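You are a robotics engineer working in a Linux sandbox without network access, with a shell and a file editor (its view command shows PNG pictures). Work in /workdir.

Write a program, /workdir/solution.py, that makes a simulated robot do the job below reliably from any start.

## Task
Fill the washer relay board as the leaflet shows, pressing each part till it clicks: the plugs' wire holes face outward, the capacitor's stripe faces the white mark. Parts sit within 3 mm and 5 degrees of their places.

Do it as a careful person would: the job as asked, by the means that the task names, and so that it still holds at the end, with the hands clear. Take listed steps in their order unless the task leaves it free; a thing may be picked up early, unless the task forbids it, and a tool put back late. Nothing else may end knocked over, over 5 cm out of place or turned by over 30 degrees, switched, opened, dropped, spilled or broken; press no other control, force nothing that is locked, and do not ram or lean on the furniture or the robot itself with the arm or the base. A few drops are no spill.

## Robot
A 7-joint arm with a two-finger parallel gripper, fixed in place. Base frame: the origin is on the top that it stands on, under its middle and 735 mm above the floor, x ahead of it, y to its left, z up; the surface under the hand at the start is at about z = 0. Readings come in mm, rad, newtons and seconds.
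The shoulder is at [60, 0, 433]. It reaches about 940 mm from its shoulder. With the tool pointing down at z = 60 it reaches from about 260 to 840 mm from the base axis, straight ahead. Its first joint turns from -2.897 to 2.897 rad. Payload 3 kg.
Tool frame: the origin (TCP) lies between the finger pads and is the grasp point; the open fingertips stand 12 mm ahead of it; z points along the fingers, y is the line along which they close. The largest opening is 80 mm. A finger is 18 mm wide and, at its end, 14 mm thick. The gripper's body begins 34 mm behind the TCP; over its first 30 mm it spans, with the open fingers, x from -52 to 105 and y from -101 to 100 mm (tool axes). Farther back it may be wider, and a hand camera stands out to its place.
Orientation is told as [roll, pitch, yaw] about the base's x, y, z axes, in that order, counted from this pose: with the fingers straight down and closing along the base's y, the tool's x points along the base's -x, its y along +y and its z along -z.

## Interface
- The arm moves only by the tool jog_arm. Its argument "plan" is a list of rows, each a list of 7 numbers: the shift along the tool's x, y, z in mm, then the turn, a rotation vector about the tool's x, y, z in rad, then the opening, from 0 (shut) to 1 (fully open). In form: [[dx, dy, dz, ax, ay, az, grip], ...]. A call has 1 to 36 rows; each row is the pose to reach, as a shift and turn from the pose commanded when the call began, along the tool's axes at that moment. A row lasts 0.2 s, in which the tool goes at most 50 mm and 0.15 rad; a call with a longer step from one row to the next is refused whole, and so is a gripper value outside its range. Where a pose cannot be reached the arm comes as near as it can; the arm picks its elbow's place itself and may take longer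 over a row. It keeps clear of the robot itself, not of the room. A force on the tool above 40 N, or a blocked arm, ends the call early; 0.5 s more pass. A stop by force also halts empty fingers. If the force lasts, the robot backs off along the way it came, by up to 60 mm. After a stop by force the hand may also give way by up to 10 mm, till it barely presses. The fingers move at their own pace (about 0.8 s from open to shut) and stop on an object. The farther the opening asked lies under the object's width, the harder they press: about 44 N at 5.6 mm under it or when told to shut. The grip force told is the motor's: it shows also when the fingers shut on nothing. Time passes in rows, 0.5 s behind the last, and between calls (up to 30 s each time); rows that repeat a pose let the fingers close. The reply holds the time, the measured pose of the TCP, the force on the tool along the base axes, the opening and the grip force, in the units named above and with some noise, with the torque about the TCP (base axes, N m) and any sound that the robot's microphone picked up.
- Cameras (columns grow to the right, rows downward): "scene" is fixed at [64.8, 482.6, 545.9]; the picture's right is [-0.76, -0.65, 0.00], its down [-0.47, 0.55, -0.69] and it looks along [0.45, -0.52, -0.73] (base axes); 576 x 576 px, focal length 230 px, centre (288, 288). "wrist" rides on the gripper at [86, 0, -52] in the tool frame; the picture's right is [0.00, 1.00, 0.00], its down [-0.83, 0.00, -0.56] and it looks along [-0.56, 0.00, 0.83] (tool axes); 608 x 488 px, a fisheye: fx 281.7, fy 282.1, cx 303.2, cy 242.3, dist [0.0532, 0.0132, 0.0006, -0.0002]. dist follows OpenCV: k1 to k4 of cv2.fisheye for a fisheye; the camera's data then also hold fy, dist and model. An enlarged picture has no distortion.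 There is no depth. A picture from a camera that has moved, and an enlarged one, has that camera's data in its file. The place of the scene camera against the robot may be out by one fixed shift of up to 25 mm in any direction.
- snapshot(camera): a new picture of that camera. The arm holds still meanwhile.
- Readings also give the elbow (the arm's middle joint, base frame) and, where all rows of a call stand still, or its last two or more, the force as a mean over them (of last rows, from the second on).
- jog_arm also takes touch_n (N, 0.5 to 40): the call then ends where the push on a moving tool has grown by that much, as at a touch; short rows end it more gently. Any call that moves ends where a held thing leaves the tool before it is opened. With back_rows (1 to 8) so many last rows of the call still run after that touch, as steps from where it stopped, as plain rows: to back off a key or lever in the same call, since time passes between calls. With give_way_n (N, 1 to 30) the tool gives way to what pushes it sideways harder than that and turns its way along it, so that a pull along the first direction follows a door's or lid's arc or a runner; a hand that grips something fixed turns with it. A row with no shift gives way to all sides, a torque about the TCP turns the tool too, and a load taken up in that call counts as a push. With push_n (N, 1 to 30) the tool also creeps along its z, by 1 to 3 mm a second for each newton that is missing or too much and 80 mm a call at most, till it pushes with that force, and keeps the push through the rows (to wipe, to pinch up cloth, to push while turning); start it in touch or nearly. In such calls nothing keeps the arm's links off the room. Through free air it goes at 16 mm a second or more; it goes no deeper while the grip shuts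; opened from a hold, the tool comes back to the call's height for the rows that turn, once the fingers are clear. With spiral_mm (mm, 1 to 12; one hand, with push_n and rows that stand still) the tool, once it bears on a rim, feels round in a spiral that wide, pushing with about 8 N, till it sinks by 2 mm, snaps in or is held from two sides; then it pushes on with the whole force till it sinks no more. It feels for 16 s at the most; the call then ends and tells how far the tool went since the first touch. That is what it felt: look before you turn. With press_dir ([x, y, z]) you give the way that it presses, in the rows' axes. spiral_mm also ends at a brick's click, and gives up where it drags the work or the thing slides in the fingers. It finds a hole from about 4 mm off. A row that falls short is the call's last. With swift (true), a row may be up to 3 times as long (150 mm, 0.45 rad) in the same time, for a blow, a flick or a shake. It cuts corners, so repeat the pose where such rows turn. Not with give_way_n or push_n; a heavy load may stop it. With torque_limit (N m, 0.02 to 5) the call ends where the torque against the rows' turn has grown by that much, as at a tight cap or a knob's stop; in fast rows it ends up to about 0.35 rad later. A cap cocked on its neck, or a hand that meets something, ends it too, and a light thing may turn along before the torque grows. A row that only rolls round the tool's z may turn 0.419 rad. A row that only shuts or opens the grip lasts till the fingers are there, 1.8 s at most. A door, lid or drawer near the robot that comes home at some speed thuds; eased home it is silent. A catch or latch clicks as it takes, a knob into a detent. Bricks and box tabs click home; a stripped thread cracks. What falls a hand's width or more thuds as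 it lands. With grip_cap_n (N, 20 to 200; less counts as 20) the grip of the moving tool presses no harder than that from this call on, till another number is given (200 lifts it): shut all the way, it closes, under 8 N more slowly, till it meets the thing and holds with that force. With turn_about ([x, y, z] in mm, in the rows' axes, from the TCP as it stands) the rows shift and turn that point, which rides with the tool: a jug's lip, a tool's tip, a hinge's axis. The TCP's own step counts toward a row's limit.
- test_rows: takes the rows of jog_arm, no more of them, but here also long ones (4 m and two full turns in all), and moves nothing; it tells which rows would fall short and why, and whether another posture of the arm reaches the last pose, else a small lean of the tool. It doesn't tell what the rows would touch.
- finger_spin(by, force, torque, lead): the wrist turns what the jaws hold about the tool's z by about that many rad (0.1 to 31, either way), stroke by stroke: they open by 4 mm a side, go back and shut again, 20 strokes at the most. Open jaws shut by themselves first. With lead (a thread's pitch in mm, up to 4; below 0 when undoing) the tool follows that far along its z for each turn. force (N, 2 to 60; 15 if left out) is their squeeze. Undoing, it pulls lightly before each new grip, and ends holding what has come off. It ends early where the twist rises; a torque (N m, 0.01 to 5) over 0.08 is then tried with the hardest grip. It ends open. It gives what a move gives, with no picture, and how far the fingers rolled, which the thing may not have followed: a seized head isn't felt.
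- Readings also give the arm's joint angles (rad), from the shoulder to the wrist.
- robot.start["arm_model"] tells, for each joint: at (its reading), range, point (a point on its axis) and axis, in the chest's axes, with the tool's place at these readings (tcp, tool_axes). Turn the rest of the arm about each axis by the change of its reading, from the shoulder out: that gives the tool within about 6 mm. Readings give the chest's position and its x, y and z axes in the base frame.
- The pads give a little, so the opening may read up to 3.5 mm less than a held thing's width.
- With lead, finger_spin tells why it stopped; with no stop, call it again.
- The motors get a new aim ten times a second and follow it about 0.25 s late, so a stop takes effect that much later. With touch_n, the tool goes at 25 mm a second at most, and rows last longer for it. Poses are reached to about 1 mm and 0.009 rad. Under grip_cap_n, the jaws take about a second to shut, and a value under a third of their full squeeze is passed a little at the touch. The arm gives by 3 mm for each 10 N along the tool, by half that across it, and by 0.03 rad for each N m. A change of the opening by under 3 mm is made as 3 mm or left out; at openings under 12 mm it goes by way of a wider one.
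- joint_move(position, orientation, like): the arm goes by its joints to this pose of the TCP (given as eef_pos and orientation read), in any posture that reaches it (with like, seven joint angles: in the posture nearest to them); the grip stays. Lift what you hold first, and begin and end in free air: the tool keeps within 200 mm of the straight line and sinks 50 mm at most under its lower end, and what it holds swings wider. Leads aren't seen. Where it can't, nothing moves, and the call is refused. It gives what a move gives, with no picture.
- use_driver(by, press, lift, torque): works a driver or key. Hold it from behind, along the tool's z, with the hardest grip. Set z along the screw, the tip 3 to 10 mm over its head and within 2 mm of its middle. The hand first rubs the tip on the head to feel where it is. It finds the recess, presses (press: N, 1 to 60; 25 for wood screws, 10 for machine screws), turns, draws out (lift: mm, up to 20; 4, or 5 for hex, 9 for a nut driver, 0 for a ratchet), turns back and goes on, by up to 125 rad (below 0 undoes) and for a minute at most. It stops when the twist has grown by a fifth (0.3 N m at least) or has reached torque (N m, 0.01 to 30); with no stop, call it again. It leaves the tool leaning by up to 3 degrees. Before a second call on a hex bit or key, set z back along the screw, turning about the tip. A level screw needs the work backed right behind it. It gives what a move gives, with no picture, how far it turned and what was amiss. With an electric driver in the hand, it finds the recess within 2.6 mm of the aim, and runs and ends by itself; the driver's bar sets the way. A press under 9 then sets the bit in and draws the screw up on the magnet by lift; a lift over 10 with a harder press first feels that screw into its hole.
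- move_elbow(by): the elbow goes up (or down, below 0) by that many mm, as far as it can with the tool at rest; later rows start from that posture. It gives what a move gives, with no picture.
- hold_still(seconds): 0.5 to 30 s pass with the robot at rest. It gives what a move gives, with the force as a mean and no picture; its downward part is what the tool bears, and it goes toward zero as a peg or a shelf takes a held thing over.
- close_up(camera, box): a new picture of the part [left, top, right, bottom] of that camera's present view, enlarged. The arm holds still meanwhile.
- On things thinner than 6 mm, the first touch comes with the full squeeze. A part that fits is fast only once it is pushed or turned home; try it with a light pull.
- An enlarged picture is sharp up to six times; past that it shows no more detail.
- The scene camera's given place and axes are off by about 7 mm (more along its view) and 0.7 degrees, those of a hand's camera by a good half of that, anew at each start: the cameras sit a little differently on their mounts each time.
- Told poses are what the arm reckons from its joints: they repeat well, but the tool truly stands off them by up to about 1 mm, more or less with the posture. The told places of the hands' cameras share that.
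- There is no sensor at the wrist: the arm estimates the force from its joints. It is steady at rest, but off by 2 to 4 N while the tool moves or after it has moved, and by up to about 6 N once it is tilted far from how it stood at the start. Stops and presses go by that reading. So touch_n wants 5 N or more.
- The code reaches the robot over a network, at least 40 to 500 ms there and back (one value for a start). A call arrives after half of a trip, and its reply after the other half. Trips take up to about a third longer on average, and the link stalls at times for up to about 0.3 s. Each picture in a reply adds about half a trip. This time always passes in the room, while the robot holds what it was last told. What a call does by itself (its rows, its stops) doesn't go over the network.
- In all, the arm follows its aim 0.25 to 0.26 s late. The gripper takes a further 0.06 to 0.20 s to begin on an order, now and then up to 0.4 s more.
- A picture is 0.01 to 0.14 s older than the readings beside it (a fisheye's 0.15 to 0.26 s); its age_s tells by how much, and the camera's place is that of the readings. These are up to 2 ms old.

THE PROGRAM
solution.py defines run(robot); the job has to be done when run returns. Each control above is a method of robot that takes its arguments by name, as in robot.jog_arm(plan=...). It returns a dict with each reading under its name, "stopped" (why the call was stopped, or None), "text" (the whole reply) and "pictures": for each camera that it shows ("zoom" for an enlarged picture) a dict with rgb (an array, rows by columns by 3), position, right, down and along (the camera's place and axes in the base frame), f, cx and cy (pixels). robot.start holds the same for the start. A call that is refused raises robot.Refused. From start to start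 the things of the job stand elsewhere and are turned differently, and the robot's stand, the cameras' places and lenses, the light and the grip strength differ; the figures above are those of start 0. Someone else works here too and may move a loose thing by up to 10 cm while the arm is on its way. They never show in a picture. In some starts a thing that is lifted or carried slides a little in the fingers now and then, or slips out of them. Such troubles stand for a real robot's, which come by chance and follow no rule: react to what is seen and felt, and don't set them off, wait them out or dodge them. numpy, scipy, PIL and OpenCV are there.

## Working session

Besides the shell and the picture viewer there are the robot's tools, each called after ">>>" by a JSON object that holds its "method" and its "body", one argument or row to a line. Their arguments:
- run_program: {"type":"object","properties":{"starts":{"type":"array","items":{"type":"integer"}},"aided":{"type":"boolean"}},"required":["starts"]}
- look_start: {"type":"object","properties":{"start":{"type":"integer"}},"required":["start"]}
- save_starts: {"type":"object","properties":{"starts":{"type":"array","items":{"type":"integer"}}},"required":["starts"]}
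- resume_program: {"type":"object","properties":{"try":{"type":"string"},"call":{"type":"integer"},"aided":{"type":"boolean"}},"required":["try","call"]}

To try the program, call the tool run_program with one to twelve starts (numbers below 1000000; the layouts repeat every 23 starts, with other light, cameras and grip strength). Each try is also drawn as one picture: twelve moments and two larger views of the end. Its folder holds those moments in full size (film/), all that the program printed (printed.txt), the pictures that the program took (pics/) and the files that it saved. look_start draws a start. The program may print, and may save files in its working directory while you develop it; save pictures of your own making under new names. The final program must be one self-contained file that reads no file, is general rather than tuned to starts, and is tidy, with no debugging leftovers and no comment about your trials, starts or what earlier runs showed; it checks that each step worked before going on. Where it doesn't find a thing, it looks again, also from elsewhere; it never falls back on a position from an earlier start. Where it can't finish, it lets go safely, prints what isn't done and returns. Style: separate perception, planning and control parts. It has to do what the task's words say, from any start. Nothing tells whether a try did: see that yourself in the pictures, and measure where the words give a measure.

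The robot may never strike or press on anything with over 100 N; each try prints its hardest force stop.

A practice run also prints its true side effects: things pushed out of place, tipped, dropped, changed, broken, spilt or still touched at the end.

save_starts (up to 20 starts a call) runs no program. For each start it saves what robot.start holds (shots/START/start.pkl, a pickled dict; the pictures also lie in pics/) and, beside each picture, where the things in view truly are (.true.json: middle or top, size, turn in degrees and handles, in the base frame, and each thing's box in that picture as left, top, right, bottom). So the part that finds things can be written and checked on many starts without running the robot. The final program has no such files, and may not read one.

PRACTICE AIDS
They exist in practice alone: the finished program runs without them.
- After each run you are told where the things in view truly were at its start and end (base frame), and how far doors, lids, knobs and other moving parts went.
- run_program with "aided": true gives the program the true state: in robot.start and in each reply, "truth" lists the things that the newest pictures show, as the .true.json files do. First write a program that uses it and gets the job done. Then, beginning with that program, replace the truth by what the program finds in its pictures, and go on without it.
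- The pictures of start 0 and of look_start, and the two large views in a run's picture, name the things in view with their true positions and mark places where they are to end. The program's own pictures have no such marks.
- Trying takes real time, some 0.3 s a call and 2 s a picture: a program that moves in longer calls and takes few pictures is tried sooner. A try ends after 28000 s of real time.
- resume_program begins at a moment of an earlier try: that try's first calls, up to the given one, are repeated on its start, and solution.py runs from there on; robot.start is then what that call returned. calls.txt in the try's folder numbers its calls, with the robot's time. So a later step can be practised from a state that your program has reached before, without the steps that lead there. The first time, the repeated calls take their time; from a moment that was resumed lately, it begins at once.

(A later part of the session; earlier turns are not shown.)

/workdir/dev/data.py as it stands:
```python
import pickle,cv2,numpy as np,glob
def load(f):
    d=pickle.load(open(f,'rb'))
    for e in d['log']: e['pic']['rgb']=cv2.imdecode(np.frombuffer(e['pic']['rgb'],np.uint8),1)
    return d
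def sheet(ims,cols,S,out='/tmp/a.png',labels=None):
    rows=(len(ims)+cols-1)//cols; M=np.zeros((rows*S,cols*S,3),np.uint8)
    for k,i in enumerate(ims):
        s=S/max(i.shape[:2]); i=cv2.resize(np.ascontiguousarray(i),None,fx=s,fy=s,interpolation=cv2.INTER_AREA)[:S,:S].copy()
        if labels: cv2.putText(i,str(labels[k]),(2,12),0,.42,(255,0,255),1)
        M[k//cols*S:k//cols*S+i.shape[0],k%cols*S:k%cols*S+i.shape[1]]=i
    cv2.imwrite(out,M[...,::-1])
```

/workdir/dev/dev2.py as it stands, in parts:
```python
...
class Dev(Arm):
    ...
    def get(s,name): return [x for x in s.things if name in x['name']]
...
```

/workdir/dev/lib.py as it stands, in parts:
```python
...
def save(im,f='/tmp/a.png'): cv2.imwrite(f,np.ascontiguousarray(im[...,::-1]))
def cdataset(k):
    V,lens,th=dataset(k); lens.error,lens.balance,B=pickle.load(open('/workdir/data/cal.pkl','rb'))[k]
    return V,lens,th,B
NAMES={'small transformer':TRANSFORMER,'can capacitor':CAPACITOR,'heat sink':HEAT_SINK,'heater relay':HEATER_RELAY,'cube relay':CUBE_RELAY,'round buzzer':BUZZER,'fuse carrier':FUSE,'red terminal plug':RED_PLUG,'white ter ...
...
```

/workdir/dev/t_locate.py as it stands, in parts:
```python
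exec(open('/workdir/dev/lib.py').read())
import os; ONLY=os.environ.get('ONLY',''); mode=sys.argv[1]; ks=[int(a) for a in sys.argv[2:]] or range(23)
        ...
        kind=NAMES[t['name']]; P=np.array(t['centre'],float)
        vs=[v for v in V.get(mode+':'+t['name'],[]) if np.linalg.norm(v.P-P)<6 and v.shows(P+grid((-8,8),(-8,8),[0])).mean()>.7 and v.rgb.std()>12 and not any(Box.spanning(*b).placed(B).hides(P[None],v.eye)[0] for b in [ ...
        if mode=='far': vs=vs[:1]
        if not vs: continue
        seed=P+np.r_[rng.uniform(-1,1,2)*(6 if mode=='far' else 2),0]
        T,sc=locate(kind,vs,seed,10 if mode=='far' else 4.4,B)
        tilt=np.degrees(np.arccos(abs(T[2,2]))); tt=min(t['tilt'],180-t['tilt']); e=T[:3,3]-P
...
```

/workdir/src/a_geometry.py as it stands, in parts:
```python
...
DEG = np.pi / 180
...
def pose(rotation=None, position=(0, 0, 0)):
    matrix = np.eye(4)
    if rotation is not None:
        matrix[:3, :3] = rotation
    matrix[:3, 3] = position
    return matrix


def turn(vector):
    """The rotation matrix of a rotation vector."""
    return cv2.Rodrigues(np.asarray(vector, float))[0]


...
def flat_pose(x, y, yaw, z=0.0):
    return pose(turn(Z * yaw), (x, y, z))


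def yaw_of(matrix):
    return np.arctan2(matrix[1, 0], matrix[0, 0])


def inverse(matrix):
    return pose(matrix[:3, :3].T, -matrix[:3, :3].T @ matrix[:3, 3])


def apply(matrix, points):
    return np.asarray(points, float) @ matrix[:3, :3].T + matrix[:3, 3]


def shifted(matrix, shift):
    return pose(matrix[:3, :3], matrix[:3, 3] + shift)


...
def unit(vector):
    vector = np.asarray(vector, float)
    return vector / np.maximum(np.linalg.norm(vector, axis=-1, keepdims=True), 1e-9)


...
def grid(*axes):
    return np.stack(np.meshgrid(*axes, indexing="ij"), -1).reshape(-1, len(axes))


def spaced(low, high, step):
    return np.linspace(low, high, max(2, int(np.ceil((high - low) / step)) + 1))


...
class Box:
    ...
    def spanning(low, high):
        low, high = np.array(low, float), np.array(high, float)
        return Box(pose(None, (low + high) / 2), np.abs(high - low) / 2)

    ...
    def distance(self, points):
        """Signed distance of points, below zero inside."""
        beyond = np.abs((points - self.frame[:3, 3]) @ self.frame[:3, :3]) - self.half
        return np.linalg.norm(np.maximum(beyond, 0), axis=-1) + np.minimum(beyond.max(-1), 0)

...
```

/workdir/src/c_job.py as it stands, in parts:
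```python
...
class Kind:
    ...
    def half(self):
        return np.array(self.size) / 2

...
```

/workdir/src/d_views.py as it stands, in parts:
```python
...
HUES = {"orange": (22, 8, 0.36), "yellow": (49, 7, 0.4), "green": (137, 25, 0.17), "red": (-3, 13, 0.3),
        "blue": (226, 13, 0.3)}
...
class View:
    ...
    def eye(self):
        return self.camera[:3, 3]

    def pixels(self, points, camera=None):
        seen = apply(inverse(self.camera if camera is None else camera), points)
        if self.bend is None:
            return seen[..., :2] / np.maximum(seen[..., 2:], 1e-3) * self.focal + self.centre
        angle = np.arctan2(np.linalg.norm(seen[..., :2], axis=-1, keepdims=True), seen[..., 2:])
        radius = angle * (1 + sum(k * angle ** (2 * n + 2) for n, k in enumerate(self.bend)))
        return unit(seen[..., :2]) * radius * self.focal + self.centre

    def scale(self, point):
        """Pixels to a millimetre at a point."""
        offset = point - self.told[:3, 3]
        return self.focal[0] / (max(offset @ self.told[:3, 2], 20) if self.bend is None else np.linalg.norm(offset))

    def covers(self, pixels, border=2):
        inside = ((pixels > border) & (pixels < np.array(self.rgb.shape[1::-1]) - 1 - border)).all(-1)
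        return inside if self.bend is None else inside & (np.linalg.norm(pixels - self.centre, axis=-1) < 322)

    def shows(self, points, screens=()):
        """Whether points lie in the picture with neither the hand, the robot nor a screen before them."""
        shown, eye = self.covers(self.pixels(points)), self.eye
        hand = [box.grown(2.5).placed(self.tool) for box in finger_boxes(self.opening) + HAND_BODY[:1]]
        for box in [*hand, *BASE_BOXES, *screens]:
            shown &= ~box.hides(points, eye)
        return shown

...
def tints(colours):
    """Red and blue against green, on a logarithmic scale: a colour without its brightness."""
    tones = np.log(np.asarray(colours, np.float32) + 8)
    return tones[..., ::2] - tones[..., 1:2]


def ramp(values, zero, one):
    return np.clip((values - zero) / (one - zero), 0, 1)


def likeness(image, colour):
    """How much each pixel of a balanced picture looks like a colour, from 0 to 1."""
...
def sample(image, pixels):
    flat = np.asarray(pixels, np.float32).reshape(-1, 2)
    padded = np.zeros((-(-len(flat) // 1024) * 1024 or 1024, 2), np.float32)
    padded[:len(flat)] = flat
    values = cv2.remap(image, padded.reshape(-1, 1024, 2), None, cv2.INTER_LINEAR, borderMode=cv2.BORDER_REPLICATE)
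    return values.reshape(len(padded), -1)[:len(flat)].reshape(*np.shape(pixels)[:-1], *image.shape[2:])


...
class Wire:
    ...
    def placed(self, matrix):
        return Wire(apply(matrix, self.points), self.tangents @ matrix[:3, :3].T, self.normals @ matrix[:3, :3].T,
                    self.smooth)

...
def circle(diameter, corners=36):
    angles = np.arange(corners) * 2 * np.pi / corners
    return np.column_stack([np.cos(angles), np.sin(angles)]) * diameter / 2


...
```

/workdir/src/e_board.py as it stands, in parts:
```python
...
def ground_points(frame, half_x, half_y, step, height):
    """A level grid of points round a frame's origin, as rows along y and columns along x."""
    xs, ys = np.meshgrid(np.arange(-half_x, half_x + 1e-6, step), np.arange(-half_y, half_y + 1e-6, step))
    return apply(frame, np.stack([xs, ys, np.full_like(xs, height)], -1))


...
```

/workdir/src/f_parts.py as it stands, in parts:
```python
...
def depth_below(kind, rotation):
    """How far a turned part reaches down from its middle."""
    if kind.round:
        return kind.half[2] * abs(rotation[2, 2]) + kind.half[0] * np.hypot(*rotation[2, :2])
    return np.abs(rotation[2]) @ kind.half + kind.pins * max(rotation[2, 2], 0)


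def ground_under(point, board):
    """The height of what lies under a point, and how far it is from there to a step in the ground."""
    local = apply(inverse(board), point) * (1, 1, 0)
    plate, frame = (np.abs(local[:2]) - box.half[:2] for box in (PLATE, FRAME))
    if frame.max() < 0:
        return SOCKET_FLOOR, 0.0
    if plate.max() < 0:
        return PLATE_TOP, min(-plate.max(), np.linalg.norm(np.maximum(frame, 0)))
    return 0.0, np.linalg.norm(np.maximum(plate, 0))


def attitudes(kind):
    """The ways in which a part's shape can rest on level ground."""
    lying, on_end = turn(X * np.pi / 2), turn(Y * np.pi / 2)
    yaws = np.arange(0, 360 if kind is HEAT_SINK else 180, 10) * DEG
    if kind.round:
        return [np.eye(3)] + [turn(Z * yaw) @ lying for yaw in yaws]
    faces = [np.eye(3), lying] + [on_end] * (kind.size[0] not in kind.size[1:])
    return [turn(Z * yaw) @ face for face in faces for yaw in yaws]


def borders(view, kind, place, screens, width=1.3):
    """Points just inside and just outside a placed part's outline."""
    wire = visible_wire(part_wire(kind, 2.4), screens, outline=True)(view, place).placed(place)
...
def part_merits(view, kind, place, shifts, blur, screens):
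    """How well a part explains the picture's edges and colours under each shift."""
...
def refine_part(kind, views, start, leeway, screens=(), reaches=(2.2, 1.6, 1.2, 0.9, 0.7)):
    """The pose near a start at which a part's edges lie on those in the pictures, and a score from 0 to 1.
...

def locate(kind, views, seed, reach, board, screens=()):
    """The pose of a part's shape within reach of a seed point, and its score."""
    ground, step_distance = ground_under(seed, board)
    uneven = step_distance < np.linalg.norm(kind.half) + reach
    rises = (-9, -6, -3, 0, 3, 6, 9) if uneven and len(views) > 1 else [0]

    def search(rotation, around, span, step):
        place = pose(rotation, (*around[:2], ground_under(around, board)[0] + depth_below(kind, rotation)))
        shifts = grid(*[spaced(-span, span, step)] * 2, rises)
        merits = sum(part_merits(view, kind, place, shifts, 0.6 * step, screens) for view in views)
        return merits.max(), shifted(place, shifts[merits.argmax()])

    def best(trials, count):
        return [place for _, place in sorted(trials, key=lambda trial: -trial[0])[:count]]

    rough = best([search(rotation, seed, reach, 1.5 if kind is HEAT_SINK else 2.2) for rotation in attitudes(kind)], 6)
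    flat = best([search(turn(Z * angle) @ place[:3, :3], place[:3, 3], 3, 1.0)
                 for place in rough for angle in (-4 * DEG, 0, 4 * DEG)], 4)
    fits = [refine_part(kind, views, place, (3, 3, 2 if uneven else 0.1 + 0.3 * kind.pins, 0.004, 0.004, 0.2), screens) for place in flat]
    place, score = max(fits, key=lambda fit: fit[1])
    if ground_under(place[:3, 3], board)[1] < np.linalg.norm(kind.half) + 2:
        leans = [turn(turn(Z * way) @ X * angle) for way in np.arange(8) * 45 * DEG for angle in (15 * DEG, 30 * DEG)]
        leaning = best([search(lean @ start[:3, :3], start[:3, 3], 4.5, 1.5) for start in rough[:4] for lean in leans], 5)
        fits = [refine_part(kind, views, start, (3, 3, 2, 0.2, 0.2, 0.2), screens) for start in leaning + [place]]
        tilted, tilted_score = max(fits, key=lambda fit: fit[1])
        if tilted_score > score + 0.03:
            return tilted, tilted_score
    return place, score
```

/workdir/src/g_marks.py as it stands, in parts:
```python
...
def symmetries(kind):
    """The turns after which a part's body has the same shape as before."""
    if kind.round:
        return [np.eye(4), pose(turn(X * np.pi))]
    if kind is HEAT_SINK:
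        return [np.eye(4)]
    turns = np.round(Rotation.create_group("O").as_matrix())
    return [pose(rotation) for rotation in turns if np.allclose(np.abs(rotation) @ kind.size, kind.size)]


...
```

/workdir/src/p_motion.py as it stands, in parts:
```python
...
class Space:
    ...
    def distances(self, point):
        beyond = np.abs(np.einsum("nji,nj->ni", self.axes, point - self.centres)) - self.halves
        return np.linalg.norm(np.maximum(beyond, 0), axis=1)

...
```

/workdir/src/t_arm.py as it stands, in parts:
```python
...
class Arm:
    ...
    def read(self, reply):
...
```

```bash
cd /workdir && python3 - <<'EOF'
s=open('src/f_parts.py').read()
a=s.index('def ground_under'); b=s.index('def attitudes')
s=s[:a]+'''def ground_under(point, board):
    """The height of what lies under a point, and how far it is from there to a step in the ground."""
    local = apply(inverse(board), point) * (1, 1, 0)
    plate, frame = (np.abs(local[:2]) - box.half[:2] for box in (PLATE, FRAME))
    if frame.max() < 0:
        return SOCKET_FLOOR, 0.0
    if plate.max() < 0:
        return PLATE_TOP, min(-plate.max(), np.linalg.norm(np.maximum(frame, 0)))
    return 0.0, np.linalg.norm(np.maximum(plate, 0))


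def downhill(point, board, within):
    """The ways in which the ground steps down near a point."""
    local = apply(inverse(board), point)[:2]
    ways = []
    for box, axis in itertools.product((PLATE, FRAME), (0, 1)):
        beyond = np.abs(local) - box.half[:2]
        if abs(beyond[axis]) < within and beyond[1 - axis] < within:
            ways.append(board[:3, axis] * np.sign(local[axis]))
    return ways


'''+s[b:]
a=s.index('def locate')
s=s[:a]+'''def best_of(trials, count):
    return [place for _, place in sorted(trials, key=lambda trial: -trial[0])[:count]]


def best_shift(kind, views, place, shifts, blur, screens):
    merits = sum(part_merits(view, kind, place, shifts, blur, screens) for view in views)
    return merits.max(), shifted(place, shifts[merits.argmax()])


def locate(kind, views, seed, reach, board, screens=()):
    """The pose of a part's shape within reach of a seed point, and its score."""
    size = np.linalg.norm(kind.half)
    uneven = ground_under(seed, board)[1] < size + reach
    rises = (-8, -4, 0, 4, 8) if uneven and len(views) > 1 else [0]
    coarse = 1.6 if kind is HEAT_SINK else 2.2

    def roughly(rotation, sunk=0.0):
        place = pose(rotation, (*seed[:2], max(ground_under(seed, board)[0] - sunk, 0) + depth_below(kind, rotation)))
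        return best_shift(kind, views, place, grid(*[spaced(-reach, reach, coarse)] * 2, rises), 0.6 * coarse, screens)

    def finely(starts, turns, leeway):
        shifts = grid(*[spaced(-3, 3, 1.0)] * 2, (-2, 0, 2) if len(rises) > 1 else [0])
        trials = [best_shift(kind, views, pose(rotation @ start[:3, :3], start[:3, 3]), shifts, 0.6, screens)
                  for start in starts for rotation in turns]
        return max((refine_part(kind, views, start, leeway, screens) for start in best_of(trials, 4)), key=lambda fit: fit[1])

    swings = [turn(Z * angle * DEG) for angle in (-4, 0, 4)]
    flat = best_of([roughly(rotation) for rotation in attitudes(kind)], 6)
    place, score = finely(flat, swings, (3, 3, 3 if uneven else 0.1 + 0.3 * kind.pins, 0.004, 0.004, 0.2))
    if score > 0.55 and ground_under(place[:3, 3], board)[1] > size + 2:
        return place, score
    leaning = best_of([roughly(turn(np.cross(Z, way) * angle * DEG) @ rotation, PLATE_TOP) for angle in (13, 25, 36)
                       for way in downhill(place[:3, 3], board, size) for rotation in attitudes(kind)], 5)
    tips = [turn(turn(Z * way) @ X * angle * DEG) for way in np.arange(8) * 45 * DEG for angle in (10, 25)]
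    loose = (3, 3, 3, 0.2, 0.2, 0.2)
    fits = [finely([place] + flat[:2], tips, loose)] + ([finely(leaning, swings, loose)] if leaning else [])
    tilted, tilted_score = max(fits, key=lambda fit: fit[1])
    return (tilted, tilted_score) if tilted_score > score + (0.03 if len(views) > 1 else 0.07) else (place, score)
'''
open('src/f_parts.py','w').write(s)
s=open('dev/t_locate.py').read()
s=s.replace("vs=[v for v in V.get(mode+':'+t['name'],[]) if","vs=[v for m in (('far','near') if mode=='both' else (mode,)) for v in V.get(m+':'+t['name'],[]) if")
s=s.replace("        if not vs: continue","        if mode=='both': vs=vs[:2]\n        if len(vs)<1+(mode=='both'): continue")
s=s.replace("(6 if mode=='far' else 2)","(6 if mode=='far' else 3)").replace("10 if mode=='far' else 4.4","10 if mode=='far' else 6")
open('dev/t_locate.py','w').write(s)
EOF
time (python3 dev/t_locate.py far > /tmp/o1 & python3 dev/t_locate.py both > /tmp/o2; wait; cat /tmp/o1 /tmp/o2)
```

```text
0 12 3.6
1 heater relay err [ 0.4 -0.1 -4.5] tilt 89 90 score 0.85 BAD
2 heater relay err [-0.1  0.2 -0.5] tilt 21 90 score 0.83 BAD
3 cube relay err [ 0.7  0.9 -5.8] tilt 68 67 score 0.79 BAD
4 heat sink err [-0.8 -0.8 -1.5] tilt 68 57 score 0.87 BAD
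4 cube relay err [-0.8  0.3  3.9] tilt 90 90 score 0.75 BAD
4 blue terminal plug err [-0.4  1.7 -6.7] tilt 87 90 score 0.9 BAD
5 red terminal plug err [-1.3 -0.3 -0.1] tilt 80 90 score 0.95 BAD
7 cube relay err [-0.6 -1.6 -4. ] tilt 76 76 score 0.75 BAD
7 round buzzer err [ 0.9 -0.5  0.5] tilt 14 0 score 0.92 BAD
7 fuse carrier err [-0.8  0.6 -0.2] tilt 80 90 score 0.94 BAD
8 small transformer err [1.2 1.4 1.6] tilt 9 0 score 0.96 BAD
9 small transformer err [ 2.9  1.6 -6.4] tilt 10 0 score 0.83 BAD
9 round buzzer err [ 1.8 -1.8 -0.2] tilt 17 0 score 0.93 BAD
12 heater relay err [ 1.9 -3.7 -0.5] tilt 90 90 score 0.85 BAD
12 red terminal plug err [ 1.4 -4.2 -0.1] tilt 89 90 score 0.94 BAD
14 cube relay err [3.4 3.4 0.2] tilt 88 90 score 0.82 BAD
15 round buzzer err [-5.2  1.3 -0. ] tilt 90 88 score 0.54 BAD
16 can capacitor err [ 1.9 -1.5 -8.4] tilt 90 90 score 0.89 BAD
18 small transformer err [2.4 0.7 1.9] tilt 10 0 score 0.96 BAD
18 cube relay err [ 1.7 -0.8 -0.8] tilt 80 90 score 0.9 BAD
19 round buzzer err [ 3.3 -3.3  0.1] tilt 18 0 score 0.95 BAD
20 cube relay err [ 1.8 -0.7 -5.4] tilt 90 90 score 0.72 BAD
21 can capacitor err [-0.7  3.7 -7.3] tilt 83 90 score 0.84 BAD
21 cube relay err [1.5 0.5 3.3] tilt 90 90 score 0.66 BAD
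21 round buzzer err [ 2.9 -0.9  0.1] tilt 20 0 score 0.81 BAD
22 heat sink err [-3.7  0.6 -0. ] tilt 0 0 score 0.73 BAD
small transformer [0.8  0.8  0.83 0.93]
can capacitor [0.71 0.73 0.75 0.87]
heat sink [0.73 0.77 0.86 0.89]
heater relay [0.82 0.83 0.85 0.92]
cube relay [0.63 0.66 0.77 0.87]
round buzzer [0.54 0.66 0.79 0.9 ]
fuse carrier [0.77 0.79 0.89 0.91]
red terminal plug [0.77 0.81 0.88 0.94]
white terminal plug [0.74 0.79 0.86 0.92]
blue terminal plug [0.83 0.85 0.9  0.93]
0 12 7.8
4 heat sink err [-1.3  0.3 -3.6] tilt 90 57 score 0.64 BAD
5 cube relay err [ 3.1 -2.7 -4.4] tilt 84 90 score 0.7 BAD
12 heat sink err [-0.7  4.7 -4.2] tilt 82 81 score 0.53 BAD
12 heater relay err [ 5.  -5.5  5.2] tilt 0 90 score 0.63 BAD
12 cube relay err [ 1.8 -3.6  3.5] tilt 90 90 score 0.78 BAD
14 heat sink err [ 0.6 -0.4  0. ] tilt 0 0 score 0.5 
19 small transformer err [ 1.2 -1.5  3.4] tilt 22 22 score 0.82 BAD
19 red terminal plug err [-2.3 -2.5  2.5] tilt 0 90 score 0.78 BAD
20 white terminal plug err [-0.6 -0.2 -1. ] tilt 90 0 score 0.79 BAD
small transformer [0.59 0.71 0.83 0.89]
can capacitor [0.58 0.65 0.75 0.82]
heat sink [0.5  0.6  0.75 0.81]
heater relay [0.63 0.75 0.83 0.9 ]
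cube relay [0.57 0.63 0.74 0.84]
round buzzer [0.59 0.61 0.74 0.8 ]
fuse carrier [0.61 0.69 0.83 0.9 ]
red terminal plug [0.57 0.68 0.8  0.88]
white terminal plug [0.62 0.68 0.79 0.88]
blue terminal plug [0.71 0.72 0.8  0.91]
real	3m26.007s
user	5m2.042s
sys	0m0.657s
```

View /tmp/both.png

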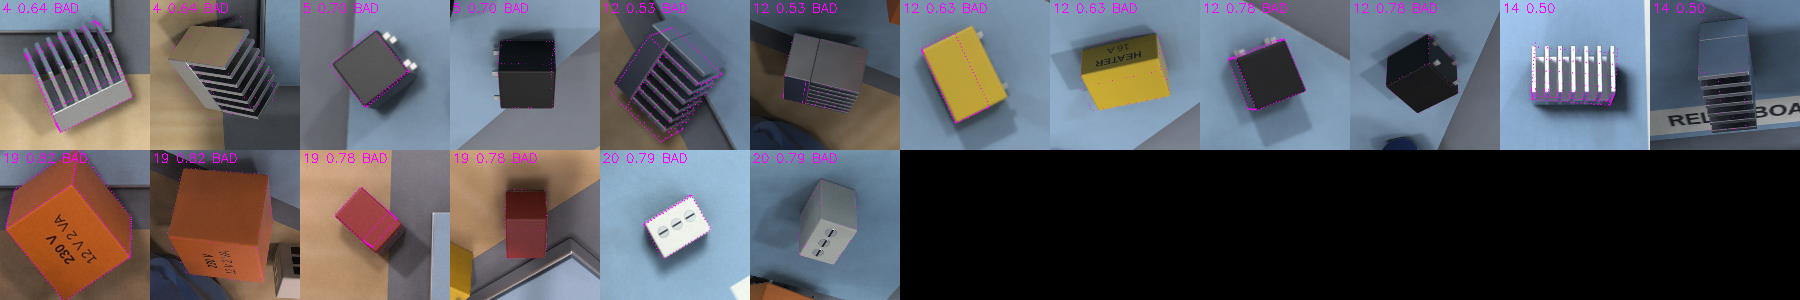

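```bash
cd /workdir && sed -i 's/if np.allclose(np.abs(rotation) @ kind.size, kind.size)\]/if np.allclose(np.abs(rotation) @ kind.size, kind.size, atol=1)]/; s/"""The turns after which a part.s body has the same shape as before."""/"""The turns after which a part'"'"'s body has about the same shape as before."""/' src/g_marks.py && cat > src/h_spots.py <<'EOF'


# ======================================================================================
# Perception: small things that stand out from the bench
# ======================================================================================

SPOT_STEP = 1.5


@dataclass
class Spot:
    """A place where a part may lie, and the kinds that its colour allows."""
    point: np.ndarray
    strength: float
    kinds: list


def standing_out(looks, shown):
    """For each cell of a map, how much it differs from the cells round it along every line through it."""
    least = np.full(shown.shape, np.inf, np.float32)
    for angle in np.arange(12) * 15 * DEG:
        offset = np.array([np.cos(angle), np.sin(angle)]) * 23 / SPOT_STEP
        ends = []
        for way in (1, -1):
            shift = np.float32([[1, 0, way * offset[0]], [0, 1, way * offset[1]]])
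            other, known = (cv2.warpAffine(image, shift, shown.shape[::-1]) for image in (looks, shown))
            ends.append(np.linalg.norm(other - looks, axis=-1) * (known > 0.99))
        least = np.minimum(least, 0.75 * np.maximum(*ends) + 0.25 * np.minimum(*ends))
    return least * (shown > 0.99)


def find_spots(view, board, around, reach, screens=()):
    """The spots within reach of a place, the clearest first."""
    ground = ground_points(pose(board[:3, :3], (*around[:2], 0)), reach, reach, SPOT_STEP, 16)
    colours = view.colours(ground)
    shown = cv2.erode(view.shows(ground, screens).astype(np.float32), np.ones((5, 5)))
    tone = np.log(colours.mean(-1) + 16)
    ripple = np.abs(tone - cv2.medianBlur(tone, 3))
    looks = cv2.GaussianBlur(np.dstack([tone, 1.3 * tints(colours), 3 * ripple]), (0, 0), 2.4 / SPOT_STEP)
    strength = cv2.GaussianBlur(standing_out(looks, shown), (0, 0), 3.5 / SPOT_STEP)
    peaks = (strength > 0.1) & (strength == ndimage.maximum_filter(strength, int(17 / SPOT_STEP)))
    shares = {colour: cv2.GaussianBlur(likeness(colours, colour), (0, 0), 3 / SPOT_STEP) for colour in HUES}
    spots = []
    for cell in zip(*np.nonzero(peaks)):
        colour = max(shares, key=lambda name: shares[name][cell])
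        coloured = [kind for kind in KINDS if kind.colour == colour and shares[colour][cell] > 0.2]
        neutral = [kind for kind in KINDS if (kind.colour not in HUES or kind is CAPACITOR) and shares[colour][cell] < 0.6]
        spots.append(Spot(ground[cell], strength[cell], list(dict.fromkeys(coloured + neutral))))
    return sorted(spots, key=lambda spot: -spot.strength)
EOF
cat > /tmp/sp.py <<'EOF'
exec(open('/workdir/dev/lib.py').read())
ims=[]
for k in range(23):
    V,lens,th,B=cdataset(k); row=[]; t0=time.time()
    for v,u in zip(V['wide'],(-290,290)):
        sp=find_spots(v,B,apply(B,[u,-20,0]),240)
        sp=[s for s in sp if FRAME.placed(B).distance(s.point)>4]
        used=set()
        for t in th:
            if t['name'] in NAMES and apply(inverse(B),t['centre'])[0]*u>0:
                P=np.array(t['centre'],float)
                d=[np.linalg.norm((v.pixels(s.point)-v.pixels(P))/v.scale(P)) for s in sp]; i=int(np.argmin(d)); used.add(i)
                if d[i]>7 or NAMES[t['name']] not in sp[i].kinds or sp[i].strength<.3: row.append(f"{t['name'][:9]} d{d[i]:.0f} s{sp[i].strength:.2f} r{i} {'' if NAMES[t['name']] in sp[i].kinds else 'KIND'} vis{v.shows(P+grid((-8,8),(-8,8),[0])).mean()}")
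        row.append(f'[n{len(sp)} last{max(used)}]')
        if k in (0,4,20):
            im=v.rgb.copy()
            for i,s in enumerate(sp):
                p=v.pixels(s.point).astype(int); cv2.circle(im,tuple(p.tolist()),3,(255,0,255),-1); cv2.putText(im,f'{s.strength:.2f}',tuple((p+6).tolist()),0,.5,(255,0,0),1)
            ims.append(im)
    print(k,round(time.time()-t0,1),' | '.join(row))
sheet(ims,3,500)
EOF
python3 /tmp/sp.py
```

```text
0 0.5 cube rela d10 s0.64 r4  vis1.0 | [n36 last9] | blue term d8 s0.39 r13  vis1.0 | [n40 last13]
1 0.4 small tra d9 s0.74 r2  vis1.0 | heat sink d8 s0.84 r0  vis1.0 | cube rela d10 s0.83 r1  vis1.0 | cube rela d10 s0.53 r4  vis1.0 | round buz d9 s0.63 r3  vis1.0 | [n37 last6] | can capac d9 s0.45 r10  vis0.75 | [n20 last10]
2 0.4 cube rela d10 s0.58 r3  vis1.0 | cube rela d8 s0.61 r2  vis1.0 | [n27 last9] | [n19 last8]
3 0.4 cube rela d12 s0.58 r5  vis1.0 | [n31 last7] | [n32 last7]
4 0.4 cube rela d7 s0.63 r4  vis1.0 | [n26 last7] | can capac d9 s0.60 r6  vis0.5 | heater re d11 s0.71 r4  vis1.0 | [n18 last11]
5 0.4 heat sink d12 s0.58 r3  vis1.0 | cube rela d7 s0.55 r4  vis1.0 | [n28 last7] | blue term d63 s0.50 r9  vis0.0 | [n19 last9]
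6 0.4 cube rela d11 s0.81 r1  vis1.0 | cube rela d11 s0.49 r3  vis1.0 | round buz d9 s0.49 r4  vis1.0 | [n34 last6] | blue term d134 s0.19 r18 KIND vis0.0 | [n21 last18]
7 0.4 cube rela d8 s1.15 r0  vis1.0 | cube rela d9 s0.59 r4  vis1.0 | round buz d8 s0.51 r5  vis1.0 | [n24 last10] | can capac d17 s0.23 r14  vis0.25 | [n21 last14]
8 0.4 cube rela d8 s0.60 r5  vis1.0 | [n25 last8] | [n16 last7]
9 0.4 cube rela d8 s0.75 r3  vis1.0 | [n30 last13] | [n31 last7]
10 0.4 small tra d8 s0.77 r1  vis1.0 | heat sink d8 s0.94 r0  vis1.0 | cube rela d9 s0.69 r3  vis1.0 | cube rela d9 s0.57 r4  vis1.0 | [n20 last6] | [n18 last8]
11 0.4 heat sink d14 s0.59 r2  vis1.0 | cube rela d10 s0.58 r3  vis1.0 | cube rela d11 s0.50 r4  vis1.0 | round buz d8 s0.69 r1  vis1.0 | [n25 last6] | can capac d72 s0.20 r15  vis0.0 | [n20 last15]
12 0.4 round buz d7 s0.65 r2  vis1.0 | cube rela d9 s0.59 r4  vis1.0 | cube rela d8 s0.49 r5  vis1.0 | white ter d16 s0.15 r24  vis0.5 | [n28 last24] | can capac d21 s0.20 r24  vis0.0 | [n29 last24]
13 0.4 round buz d7 s0.80 r2  vis1.0 | cube rela d9 s0.78 r3  vis1.0 | cube rela d10 s0.57 r5  vis1.0 | [n31 last13] | can capac d10 s0.61 r7  vis1.0 | heater re d11 s0.77 r4  vis1.0 | blue term d13 s0.44 r11  vis1.0 | [n31 last11]
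14 0.4 small tra d8 s0.65 r4  vis1.0 | cube rela d10 s0.67 r3  vis1.0 | [n25 last8] | can capac d95 s0.62 r6  vis0.0 | [n20 last6]
15 0.4 small tra d7 s0.88 r2  vis1.0 | heat sink d8 s0.95 r0  vis1.0 | cube rela d9 s0.81 r3  vis1.0 | white ter d12 s0.41 r8  vis1.0 | [n22 last8] | blue term d100 s0.77 r6  vis0.0 | [n21 last6]
16 0.4 [n25 last7] | [n15 last7]
17 0.4 cube rela d9 s0.71 r2  vis1.0 | cube rela d11 s0.57 r4  vis1.0 | [n21 last9] | blue term d98 s0.17 r17 KIND vis0.0 | [n19 last17]
18 0.4 cube rela d8 s0.73 r3  vis1.0 | cube rela d8 s0.50 r5  vis1.0 | [n29 last10] | can capac d12 s0.65 r6  vis1.0 | cube rela d9 s0.54 r9  vis1.0 | blue term d89 s0.12 r30 KIND vis0.0 | [n31 last30]
19 0.4 small tra d7 s1.16 r1  vis1.0 | [n34 last10] | can capac d9 s0.69 r6  vis1.0 | [n22 last7]
20 0.4 small tra d8 s1.12 r1  vis1.0 | cube rela d9 s0.60 r5  vis1.0 | cube rela d10 s0.58 r6  vis1.0 | [n30 last17] | can capac d12 s0.70 r6  vis0.5 | [n24 last7]
21 0.4 heat sink d8 s0.84 r0  vis1.0 | cube rela d9 s0.59 r2  vis1.0 | cube rela d9 s0.54 r3  vis1.0 | white ter d2 s0.28 r18  vis1.0 | [n27 last18] | fuse carr d8 s0.48 r9  vis1.0 | blue term d7 s0.61 r6  vis1.0 | [n25 last9]
22 0.4 [n37 last13] | [n38 last9]
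```

View /tmp/a.png

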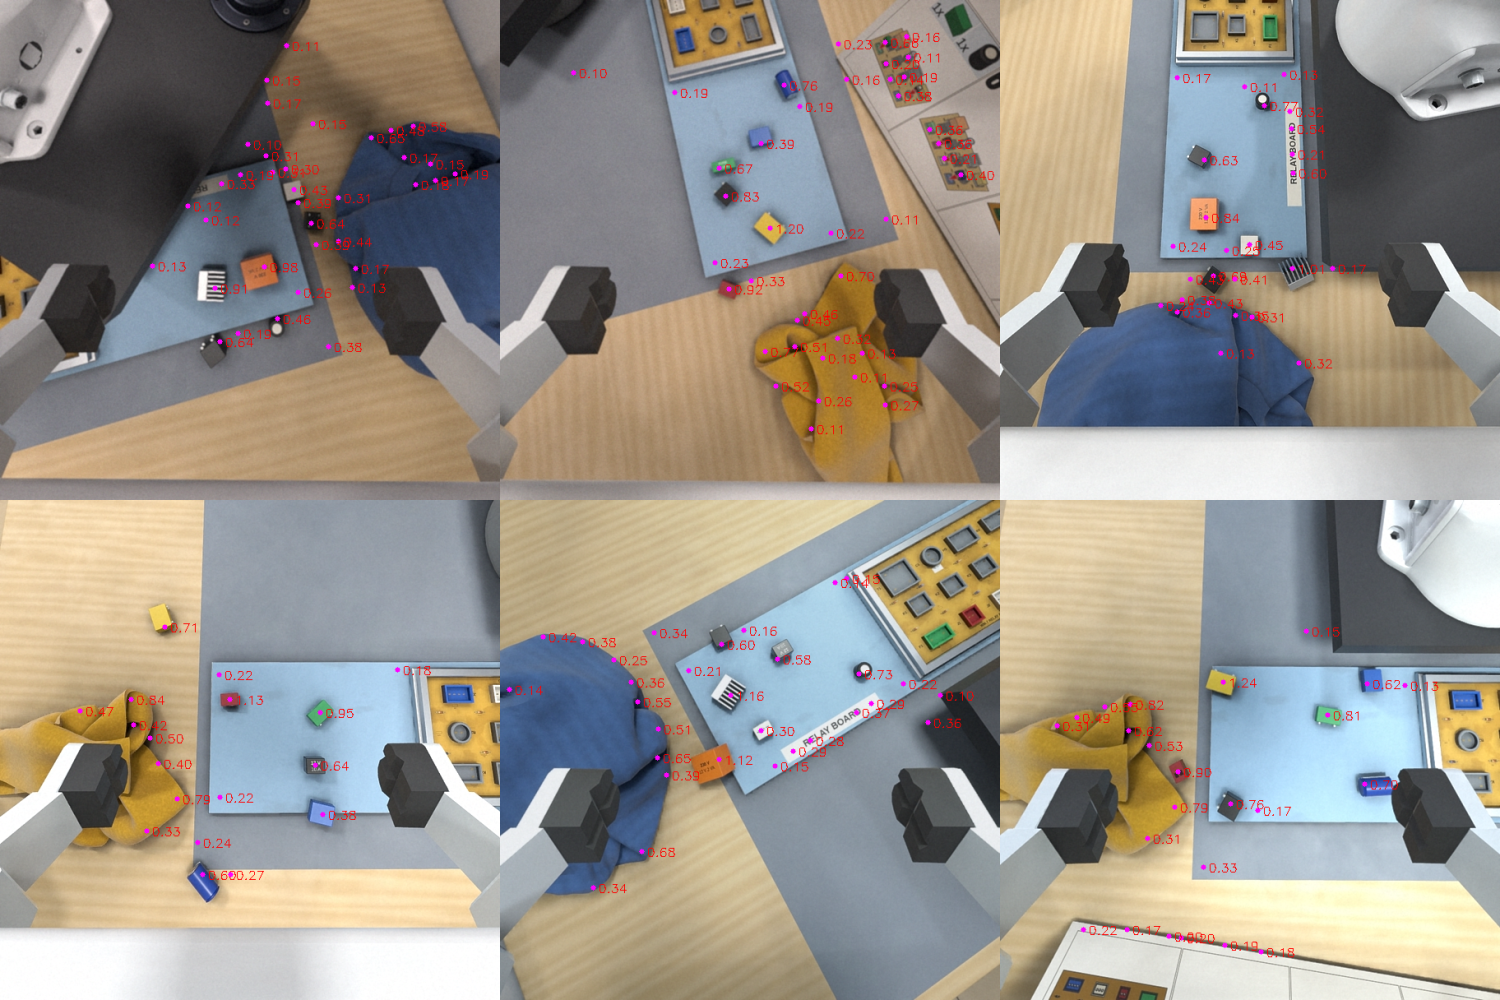

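```bash
cd /workdir && cat > src/i_clutter.py <<'EOF'


# ======================================================================================
# Perception: the leaflet's stand and the cloths on the bench
# ======================================================================================

LEAFLET_WIDTH, LEAFLET_DEPTH, LEAFLET_RIDGE = 420.0, 193.0, np.array([0, 135.0, 265.0])
MAP_STEP, MAP_HALF = 6.0, np.array([720.0, 450.0])
HEAP_SLOPE, HEAP_TOP = 1.4, 135.0


def paperiness(view):
    """How much each pixel looks like white paper, from 0 to 1."""
    image = cv2.GaussianBlur(view.rgb * view.lens.balance, (0, 0), 1.0)
    value = image.mean(-1)
    return ramp(np.linalg.norm(tints(image) - np.float32([0.02, -0.04]), axis=-1), 0.17, 0.08) * ramp(
        value / np.percentile(value, 70), 0.45, 0.7)


def find_leaflet(views, board):
    """The pose of the middle of the leaflet's lower edge, or None. The sheet leans back along that pose's y."""
    def on_sheet(across, up):
        return np.outer(across, X * LEAFLET_WIDTH / 2) + np.outer(up, LEAFLET_RIDGE)

    along, up, ends = np.linspace(-0.95, 0.95, 14), np.linspace(0.04, 0.6, 5), np.repeat((-1, 1), 5)
    edge = np.concatenate([on_sheet(along, 0 * along), on_sheet(ends, np.tile(up, 2))])
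    inward = np.concatenate([np.tile(unit(LEAFLET_RIDGE), (14, 1)), np.outer(-ends, X)])
    outward = np.concatenate([np.tile(-Y, (14, 1)), np.outer(ends, X)])
    middle = on_sheet(*grid(np.linspace(-0.8, 0.8, 5), (0.2, 0.5, 0.8)).T)
    layers = [paperiness(view) for view in views]

    def best(centre, shifts, angles, band):
        trials = []
        points = np.concatenate([edge + band * inward, edge + band * outward, middle])
        weights = np.concatenate([np.ones(len(edge)), -np.ones(len(edge)), np.full(len(middle), 0.4)]) / len(edge)
        for angle in angles:
            place = centre @ flat_pose(0, 0, angle)
            tried = apply(place, points) + (shifts @ board[:3, :3].T)[:, None]
            merits = sum(sample(layer, view.pixels(tried)) * view.covers(view.pixels(tried)) for view, layer in zip(views, layers))
            merits = merits @ weights / len(views)
            trials.append((merits.max(), shifted(place, board[:3, :3] @ shifts[merits.argmax()])))
        return max(trials, key=lambda trial: trial[0])

    _, place = best(board, grid(spaced(-600, 600, 24), spaced(90, 400, 16), [0]), np.arange(-48, 49, 6) * DEG, 16)
    merit, place = best(place, grid(spaced(-24, 24, 4), spaced(-16, 16, 3), [0]), np.arange(-6, 7) * DEG, 5)
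    return place if merit > 0.25 else None


def leaflet_heights(leaflet, points):
    local = apply(inverse(leaflet), points)
    heights = np.interp(local[..., 1], (-8, -7, LEAFLET_RIDGE[1], LEAFLET_DEPTH, LEAFLET_DEPTH + 1),
                        (0, 6, LEAFLET_RIDGE[2] + 8, 150, 0))
    return heights * (np.abs(local[..., 0]) < LEAFLET_WIDTH / 2 + 8)


def heap_heights(views, board, ground, screens):
    """Guessed heights of the large things whose colour is neither the bench's nor grey."""
    local = apply(inverse(board), ground)
    colours = [(tints(view.colours(ground)), view.shows(ground, screens)) for view in views]
    beside = PLATE.distance(local) > 90
    bench = np.median(np.concatenate([tint[shown & beside] for tint, shown in colours]), 0)
    odd, plain = np.zeros(ground.shape[:2], bool), PLATE.distance(local) < 3
    for tint, shown in colours:
        share = np.clip(tint @ bench / (bench @ bench), -0.35, 1.45)
        differs = np.linalg.norm(tint - share[..., None] * bench, axis=-1) > 0.22
        odd |= shown & differs
        plain |= shown & ~differs
    heaps = ndimage.binary_opening(ndimage.binary_closing(odd & ~plain, iterations=1), np.ones((3, 3)))
    labels, count = ndimage.label(heaps)
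    large = ndimage.sum(heaps, labels, np.arange(count + 1)) * MAP_STEP ** 2 > 60 ** 2
    heaps = ndimage.binary_fill_holes(large[labels])
    return np.minimum((ndimage.distance_transform_edt(heaps) * MAP_STEP - 2).clip(0) * HEAP_SLOPE, HEAP_TOP)


class Clutter:
    """The leaflet's stand and the heaps of cloth, as a map of heights round the fixture."""

    def __init__(self, views, board):
        self.to_map = inverse(board)
        ground = ground_points(board, *MAP_HALF, MAP_STEP, 0)
        self.leaflet = find_leaflet(views, board)
        self.firm = np.zeros(ground.shape[:2])
        screens = []
        if self.leaflet is not None:
            self.firm = leaflet_heights(self.leaflet, ground)
            screens = [Box.spanning((-215, y, 0), (215, LEAFLET_DEPTH, y * 2 + 70)).placed(self.leaflet) for y in (-5, 30, 65, 100)]
        self.heights = np.maximum(self.firm, heap_heights(views, board, ground, screens))
        levels = np.arange(0, 420, MAP_STEP)
        solid = (levels < self.heights[..., None])
        self.distances = (ndimage.distance_transform_edt(~solid) - 0.7).astype(np.float32) * MAP_STEP

    def cells(self, points):
        cells = np.rint((apply(self.to_map, points) + (*MAP_HALF, 0)) / MAP_STEP).astype(int)
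        return tuple(np.clip(cells[..., axis], 0, size - 1) for axis, size in zip((1, 0, 2), self.distances.shape))

    def distance(self, points):
        return self.distances[self.cells(points)]

    def height(self, points):
        return self.heights[self.cells(points)[:2]]

    def hides(self, points, eye):
        """Whether the clutter stands between the eye and each point."""
        hidden = np.zeros(np.shape(points)[:-1], bool)
        for share in np.linspace(0.02, 0.8, 20):
            on_ray = points + (eye - points) * share
            hidden |= self.height(on_ray) > on_ray[..., 2]
        return hidden
EOF
cat > /tmp/cl.py <<'EOF'
exec(open('/workdir/dev/lib.py').read())
ims=[]; CL={}
for k in range(23):
    V,lens,th,B=cdataset(k); t0=time.time()
    C=Clutter(V['over']+V['map']+V['station'],B)
    L=[t for t in th if 'leaflet' in t['name']][0]; T=flat_pose(*L['centre'][:2],L['yaw']*DEG)@pose(None,(0,-96.5,0))
    e=inverse(T)@C.leaflet if C.leaflet is not None else np.eye(4)*99
    print(k,round(time.time()-t0,1),e[:2,3].round(),round(yaw_of(e)/DEG),(inverse(B)@T)[:2,3].round(),round(yaw_of(inverse(B)@T)/DEG),end=' || ' if k%2==0 else '\n')
    g=ground_points(B,*MAP_HALF,MAP_STEP,0); v=V['map'][0]; v2=V['map'][1]
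    im=np.where((apply(inverse(B),g)[...,:1]>0),v.colours(g),v2.colours(g)).clip(0,255).astype(np.uint8)
    im=cv2.resize(im,None,fx=1.5,fy=1.5); m=cv2.resize((C.heights>0).astype(np.uint8),im.shape[1::-1],interpolation=0)
    im[(m-cv2.erode(m,np.ones((3,3))))>0]=(255,0,255); ims.append(im[::-1])
    C.distances=C.distances.astype(np.float16); CL[k]=vars(C)
pickle.dump(CL,open('/workdir/data/clutter.pkl','wb'))
h,w=ims[0].shape[:2]; ims.append(ims[0]*0)
save(np.vstack([np.hstack(ims[i:i+4]) for i in range(0,24,4)]))
EOF
python3 /tmp/cl.py
```

```text
0 2.2 [-1.  1.] 0 [329. 178.] 12 || 1 2.2 [-2.  5.] 0 [305. 220.] -10
2 2.1 [-0.  2.] 0 [321. 201.] 17 || 3 2.1 [-3.  0.] 0 [319. 184.] 4
4 2.1 [-1.  2.] 0 [237. 221.] 4 || 5 2.1 [-3. -0.] -1 [351. 172.] -6
6 2.1 [-0.  4.] 0 [295. 184.] -16 || 7 2.0 [1. 2.] 0 [291. 177.] 4
8 2.0 [-4.  3.] 0 [231. 222.] -4 || 9 2.1 [-0.  1.] 0 [312. 156.] 5
10 2.1 [-2.  2.] -1 [289. 195.] -17 || 11 2.1 [-2.  1.] 0 [282. 206.] 5
12 2.3 [-2.  3.] 0 [217. 209.] -13 || 13 2.1 [-0.  1.] 0 [272. 168.] -14
14 2.2 [-2.  4.] 0 [367. 197.] 9 || 15 2.2 [-0.  1.] -1 [304. 217.] 11
16 2.2 [-1.  0.] 0 [305. 144.] 4 || 17 2.2 [-0.  2.] 0 [292. 174.] -4
18 2.2 [-0.  3.] 0 [307. 182.] -17 || 19 2.1 [-6.  2.] -1 [294. 236.] 6
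20 2.2 [-2.  1.] 0 [254. 199.] -8 || 21 2.1 [-226.  -38.] -7 [355. 150.] 7Traceback (most recent call last):
  File "/tmp/cl.py", line 5, in <module>
    C=Clutter(V['over']+V['map']+V['station'],B)
                        ~^^^^^^^
KeyError: 'map'
```

View /tmp/a.png

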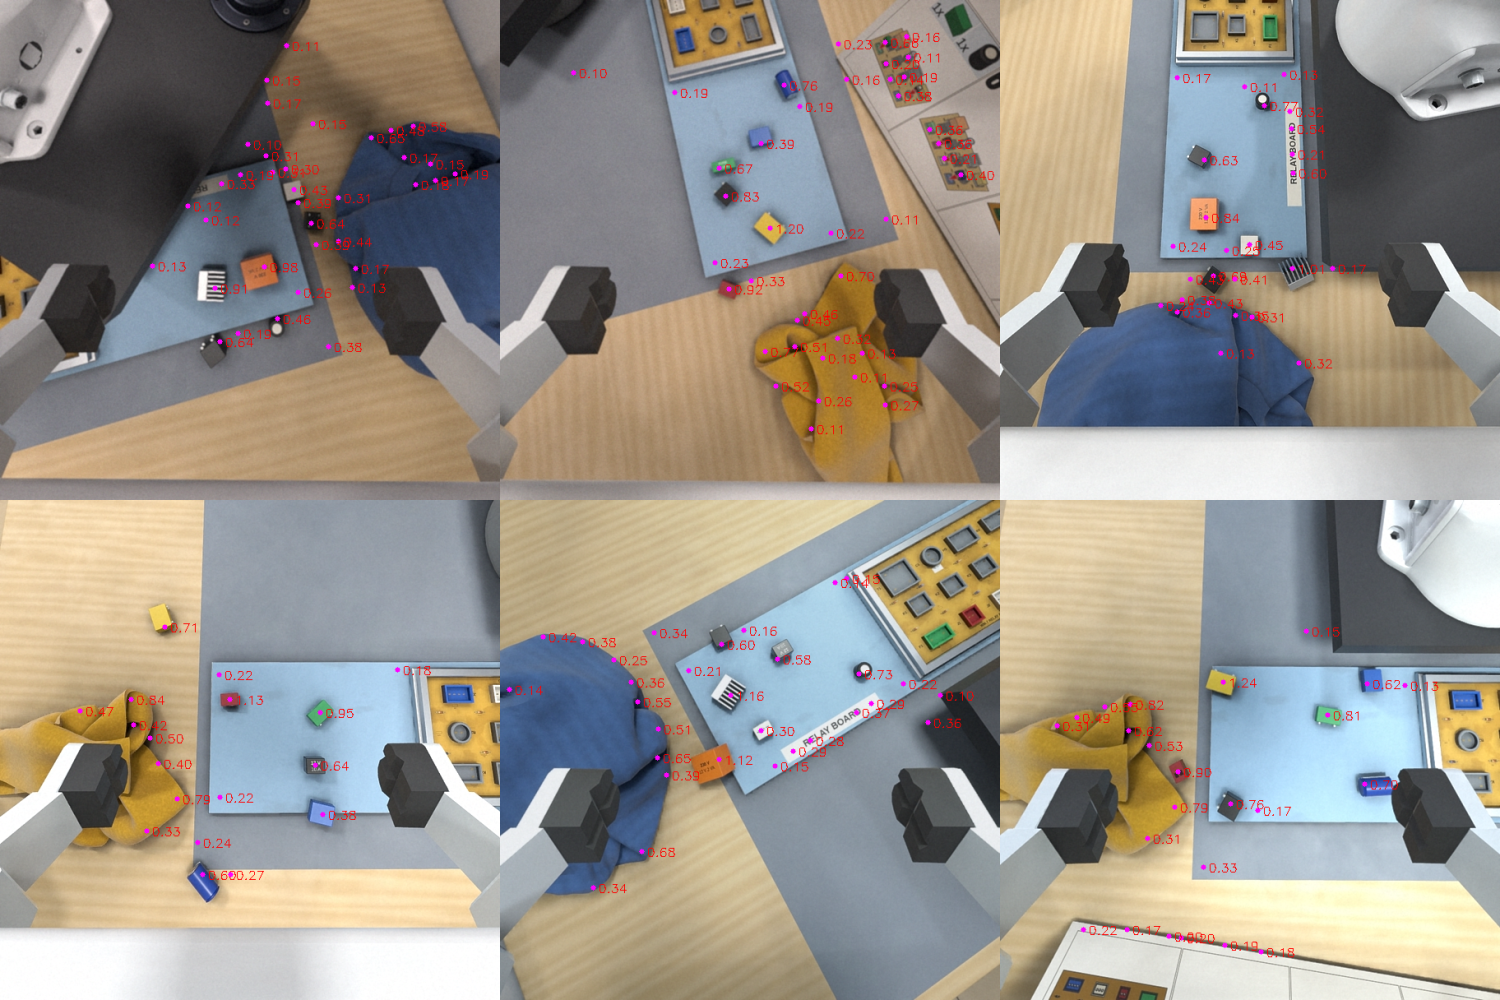

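```bash
cd /workdir && python3 - <<'EOF'
s=open('src/i_clutter.py').read()
a=s.index('    value = image.mean(-1)'); b=s.index('def find_leaflet')
s=s[:a]+'''    value, tint = image.mean(-1), tints(image)
    bench = np.percentile(value[tint[..., 1] <= min(-0.2, np.percentile(tint[..., 1], 10))], 50)
    return ramp(np.linalg.norm(tint - np.float32([0.02, -0.04]), axis=-1), 0.17, 0.08) * ramp(value / bench, 0.7, 1.0)


'''+s[b:]
s=s.replace("    def best(centre, shifts, angles, band):","    def search(centre, shifts, angles, band):").replace("        return max(trials, key=lambda trial: trial[0])\n","        return trials\n")
a=s.index('    _, place = best(board'); b=s.index('    return place if merit')
s=s[:a]+'''    rough = search(board, grid(spaced(-600, 600, 24), spaced(90, 400, 16), [0]), np.arange(-48, 49, 6) * DEG, 16)
    fine = [search(place, grid(spaced(-24, 24, 4), spaced(-16, 16, 4), [0]), np.arange(-4, 5) * DEG, 5) for place in best_of(rough, 4)]
    merit, place = max(itertools.chain(*fine), key=lambda trial: trial[0])
'''+s[b:]
open('src/i_clutter.py','w').write(s)
s=open('/tmp/cl.py').read()
s=s.replace("    C=Clutter(","    V.setdefault('map',V['station']); C=Clutter(")
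open('/tmp/cl.py','w').write(s)
EOF
python3 /tmp/cl.py
```

```text
0 2.3 [-1.  1.] 0 [329. 178.] 12 || 1 2.4 [-2.  5.] 0 [305. 220.] -10
2 2.3 [-0.  1.] 0 [321. 201.] 17 || 3 2.3 [-2.  3.] 0 [319. 184.] 4
4 2.4 [-0.  5.] 0 [237. 221.] 4 || 5 2.5 [ 1. -0.] -1 [351. 172.] -6
6 2.5 [0. 3.] 0 [295. 184.] -16 || 7 2.4 [1. 2.] 0 [291. 177.] 4
8 2.4 [-4.  4.] 0 [231. 222.] -4 || 9 2.4 [0. 4.] 0 [312. 156.] 5
10 2.5 [-1. -0.] -1 [289. 195.] -17 || 11 2.5 [-2.  0.] 0 [282. 206.] 5
12 2.5 [-2.  4.] 0 [217. 209.] -13 || 13 2.4 [-1.  3.] 0 [272. 168.] -14
14 2.4 [2. 2.] 1 [367. 197.] 9 || 15 2.4 [-4.  2.] -1 [304. 217.] 11
16 2.4 [-1. -0.] 0 [305. 144.] 4 || 17 2.4 [-0.  2.] 0 [292. 174.] -4
18 2.3 [-1.  5.] -1 [307. 182.] -17 || 19 2.2 [-1.  5.] 0 [294. 236.] 6
20 2.2 [1. 4.] 0 [254. 199.] -8 || 21 2.4 [-226.  -39.] -7 [355. 150.] 7
22 2.5 [-4.  3.] 0 [339. 176.] -7 || 
```

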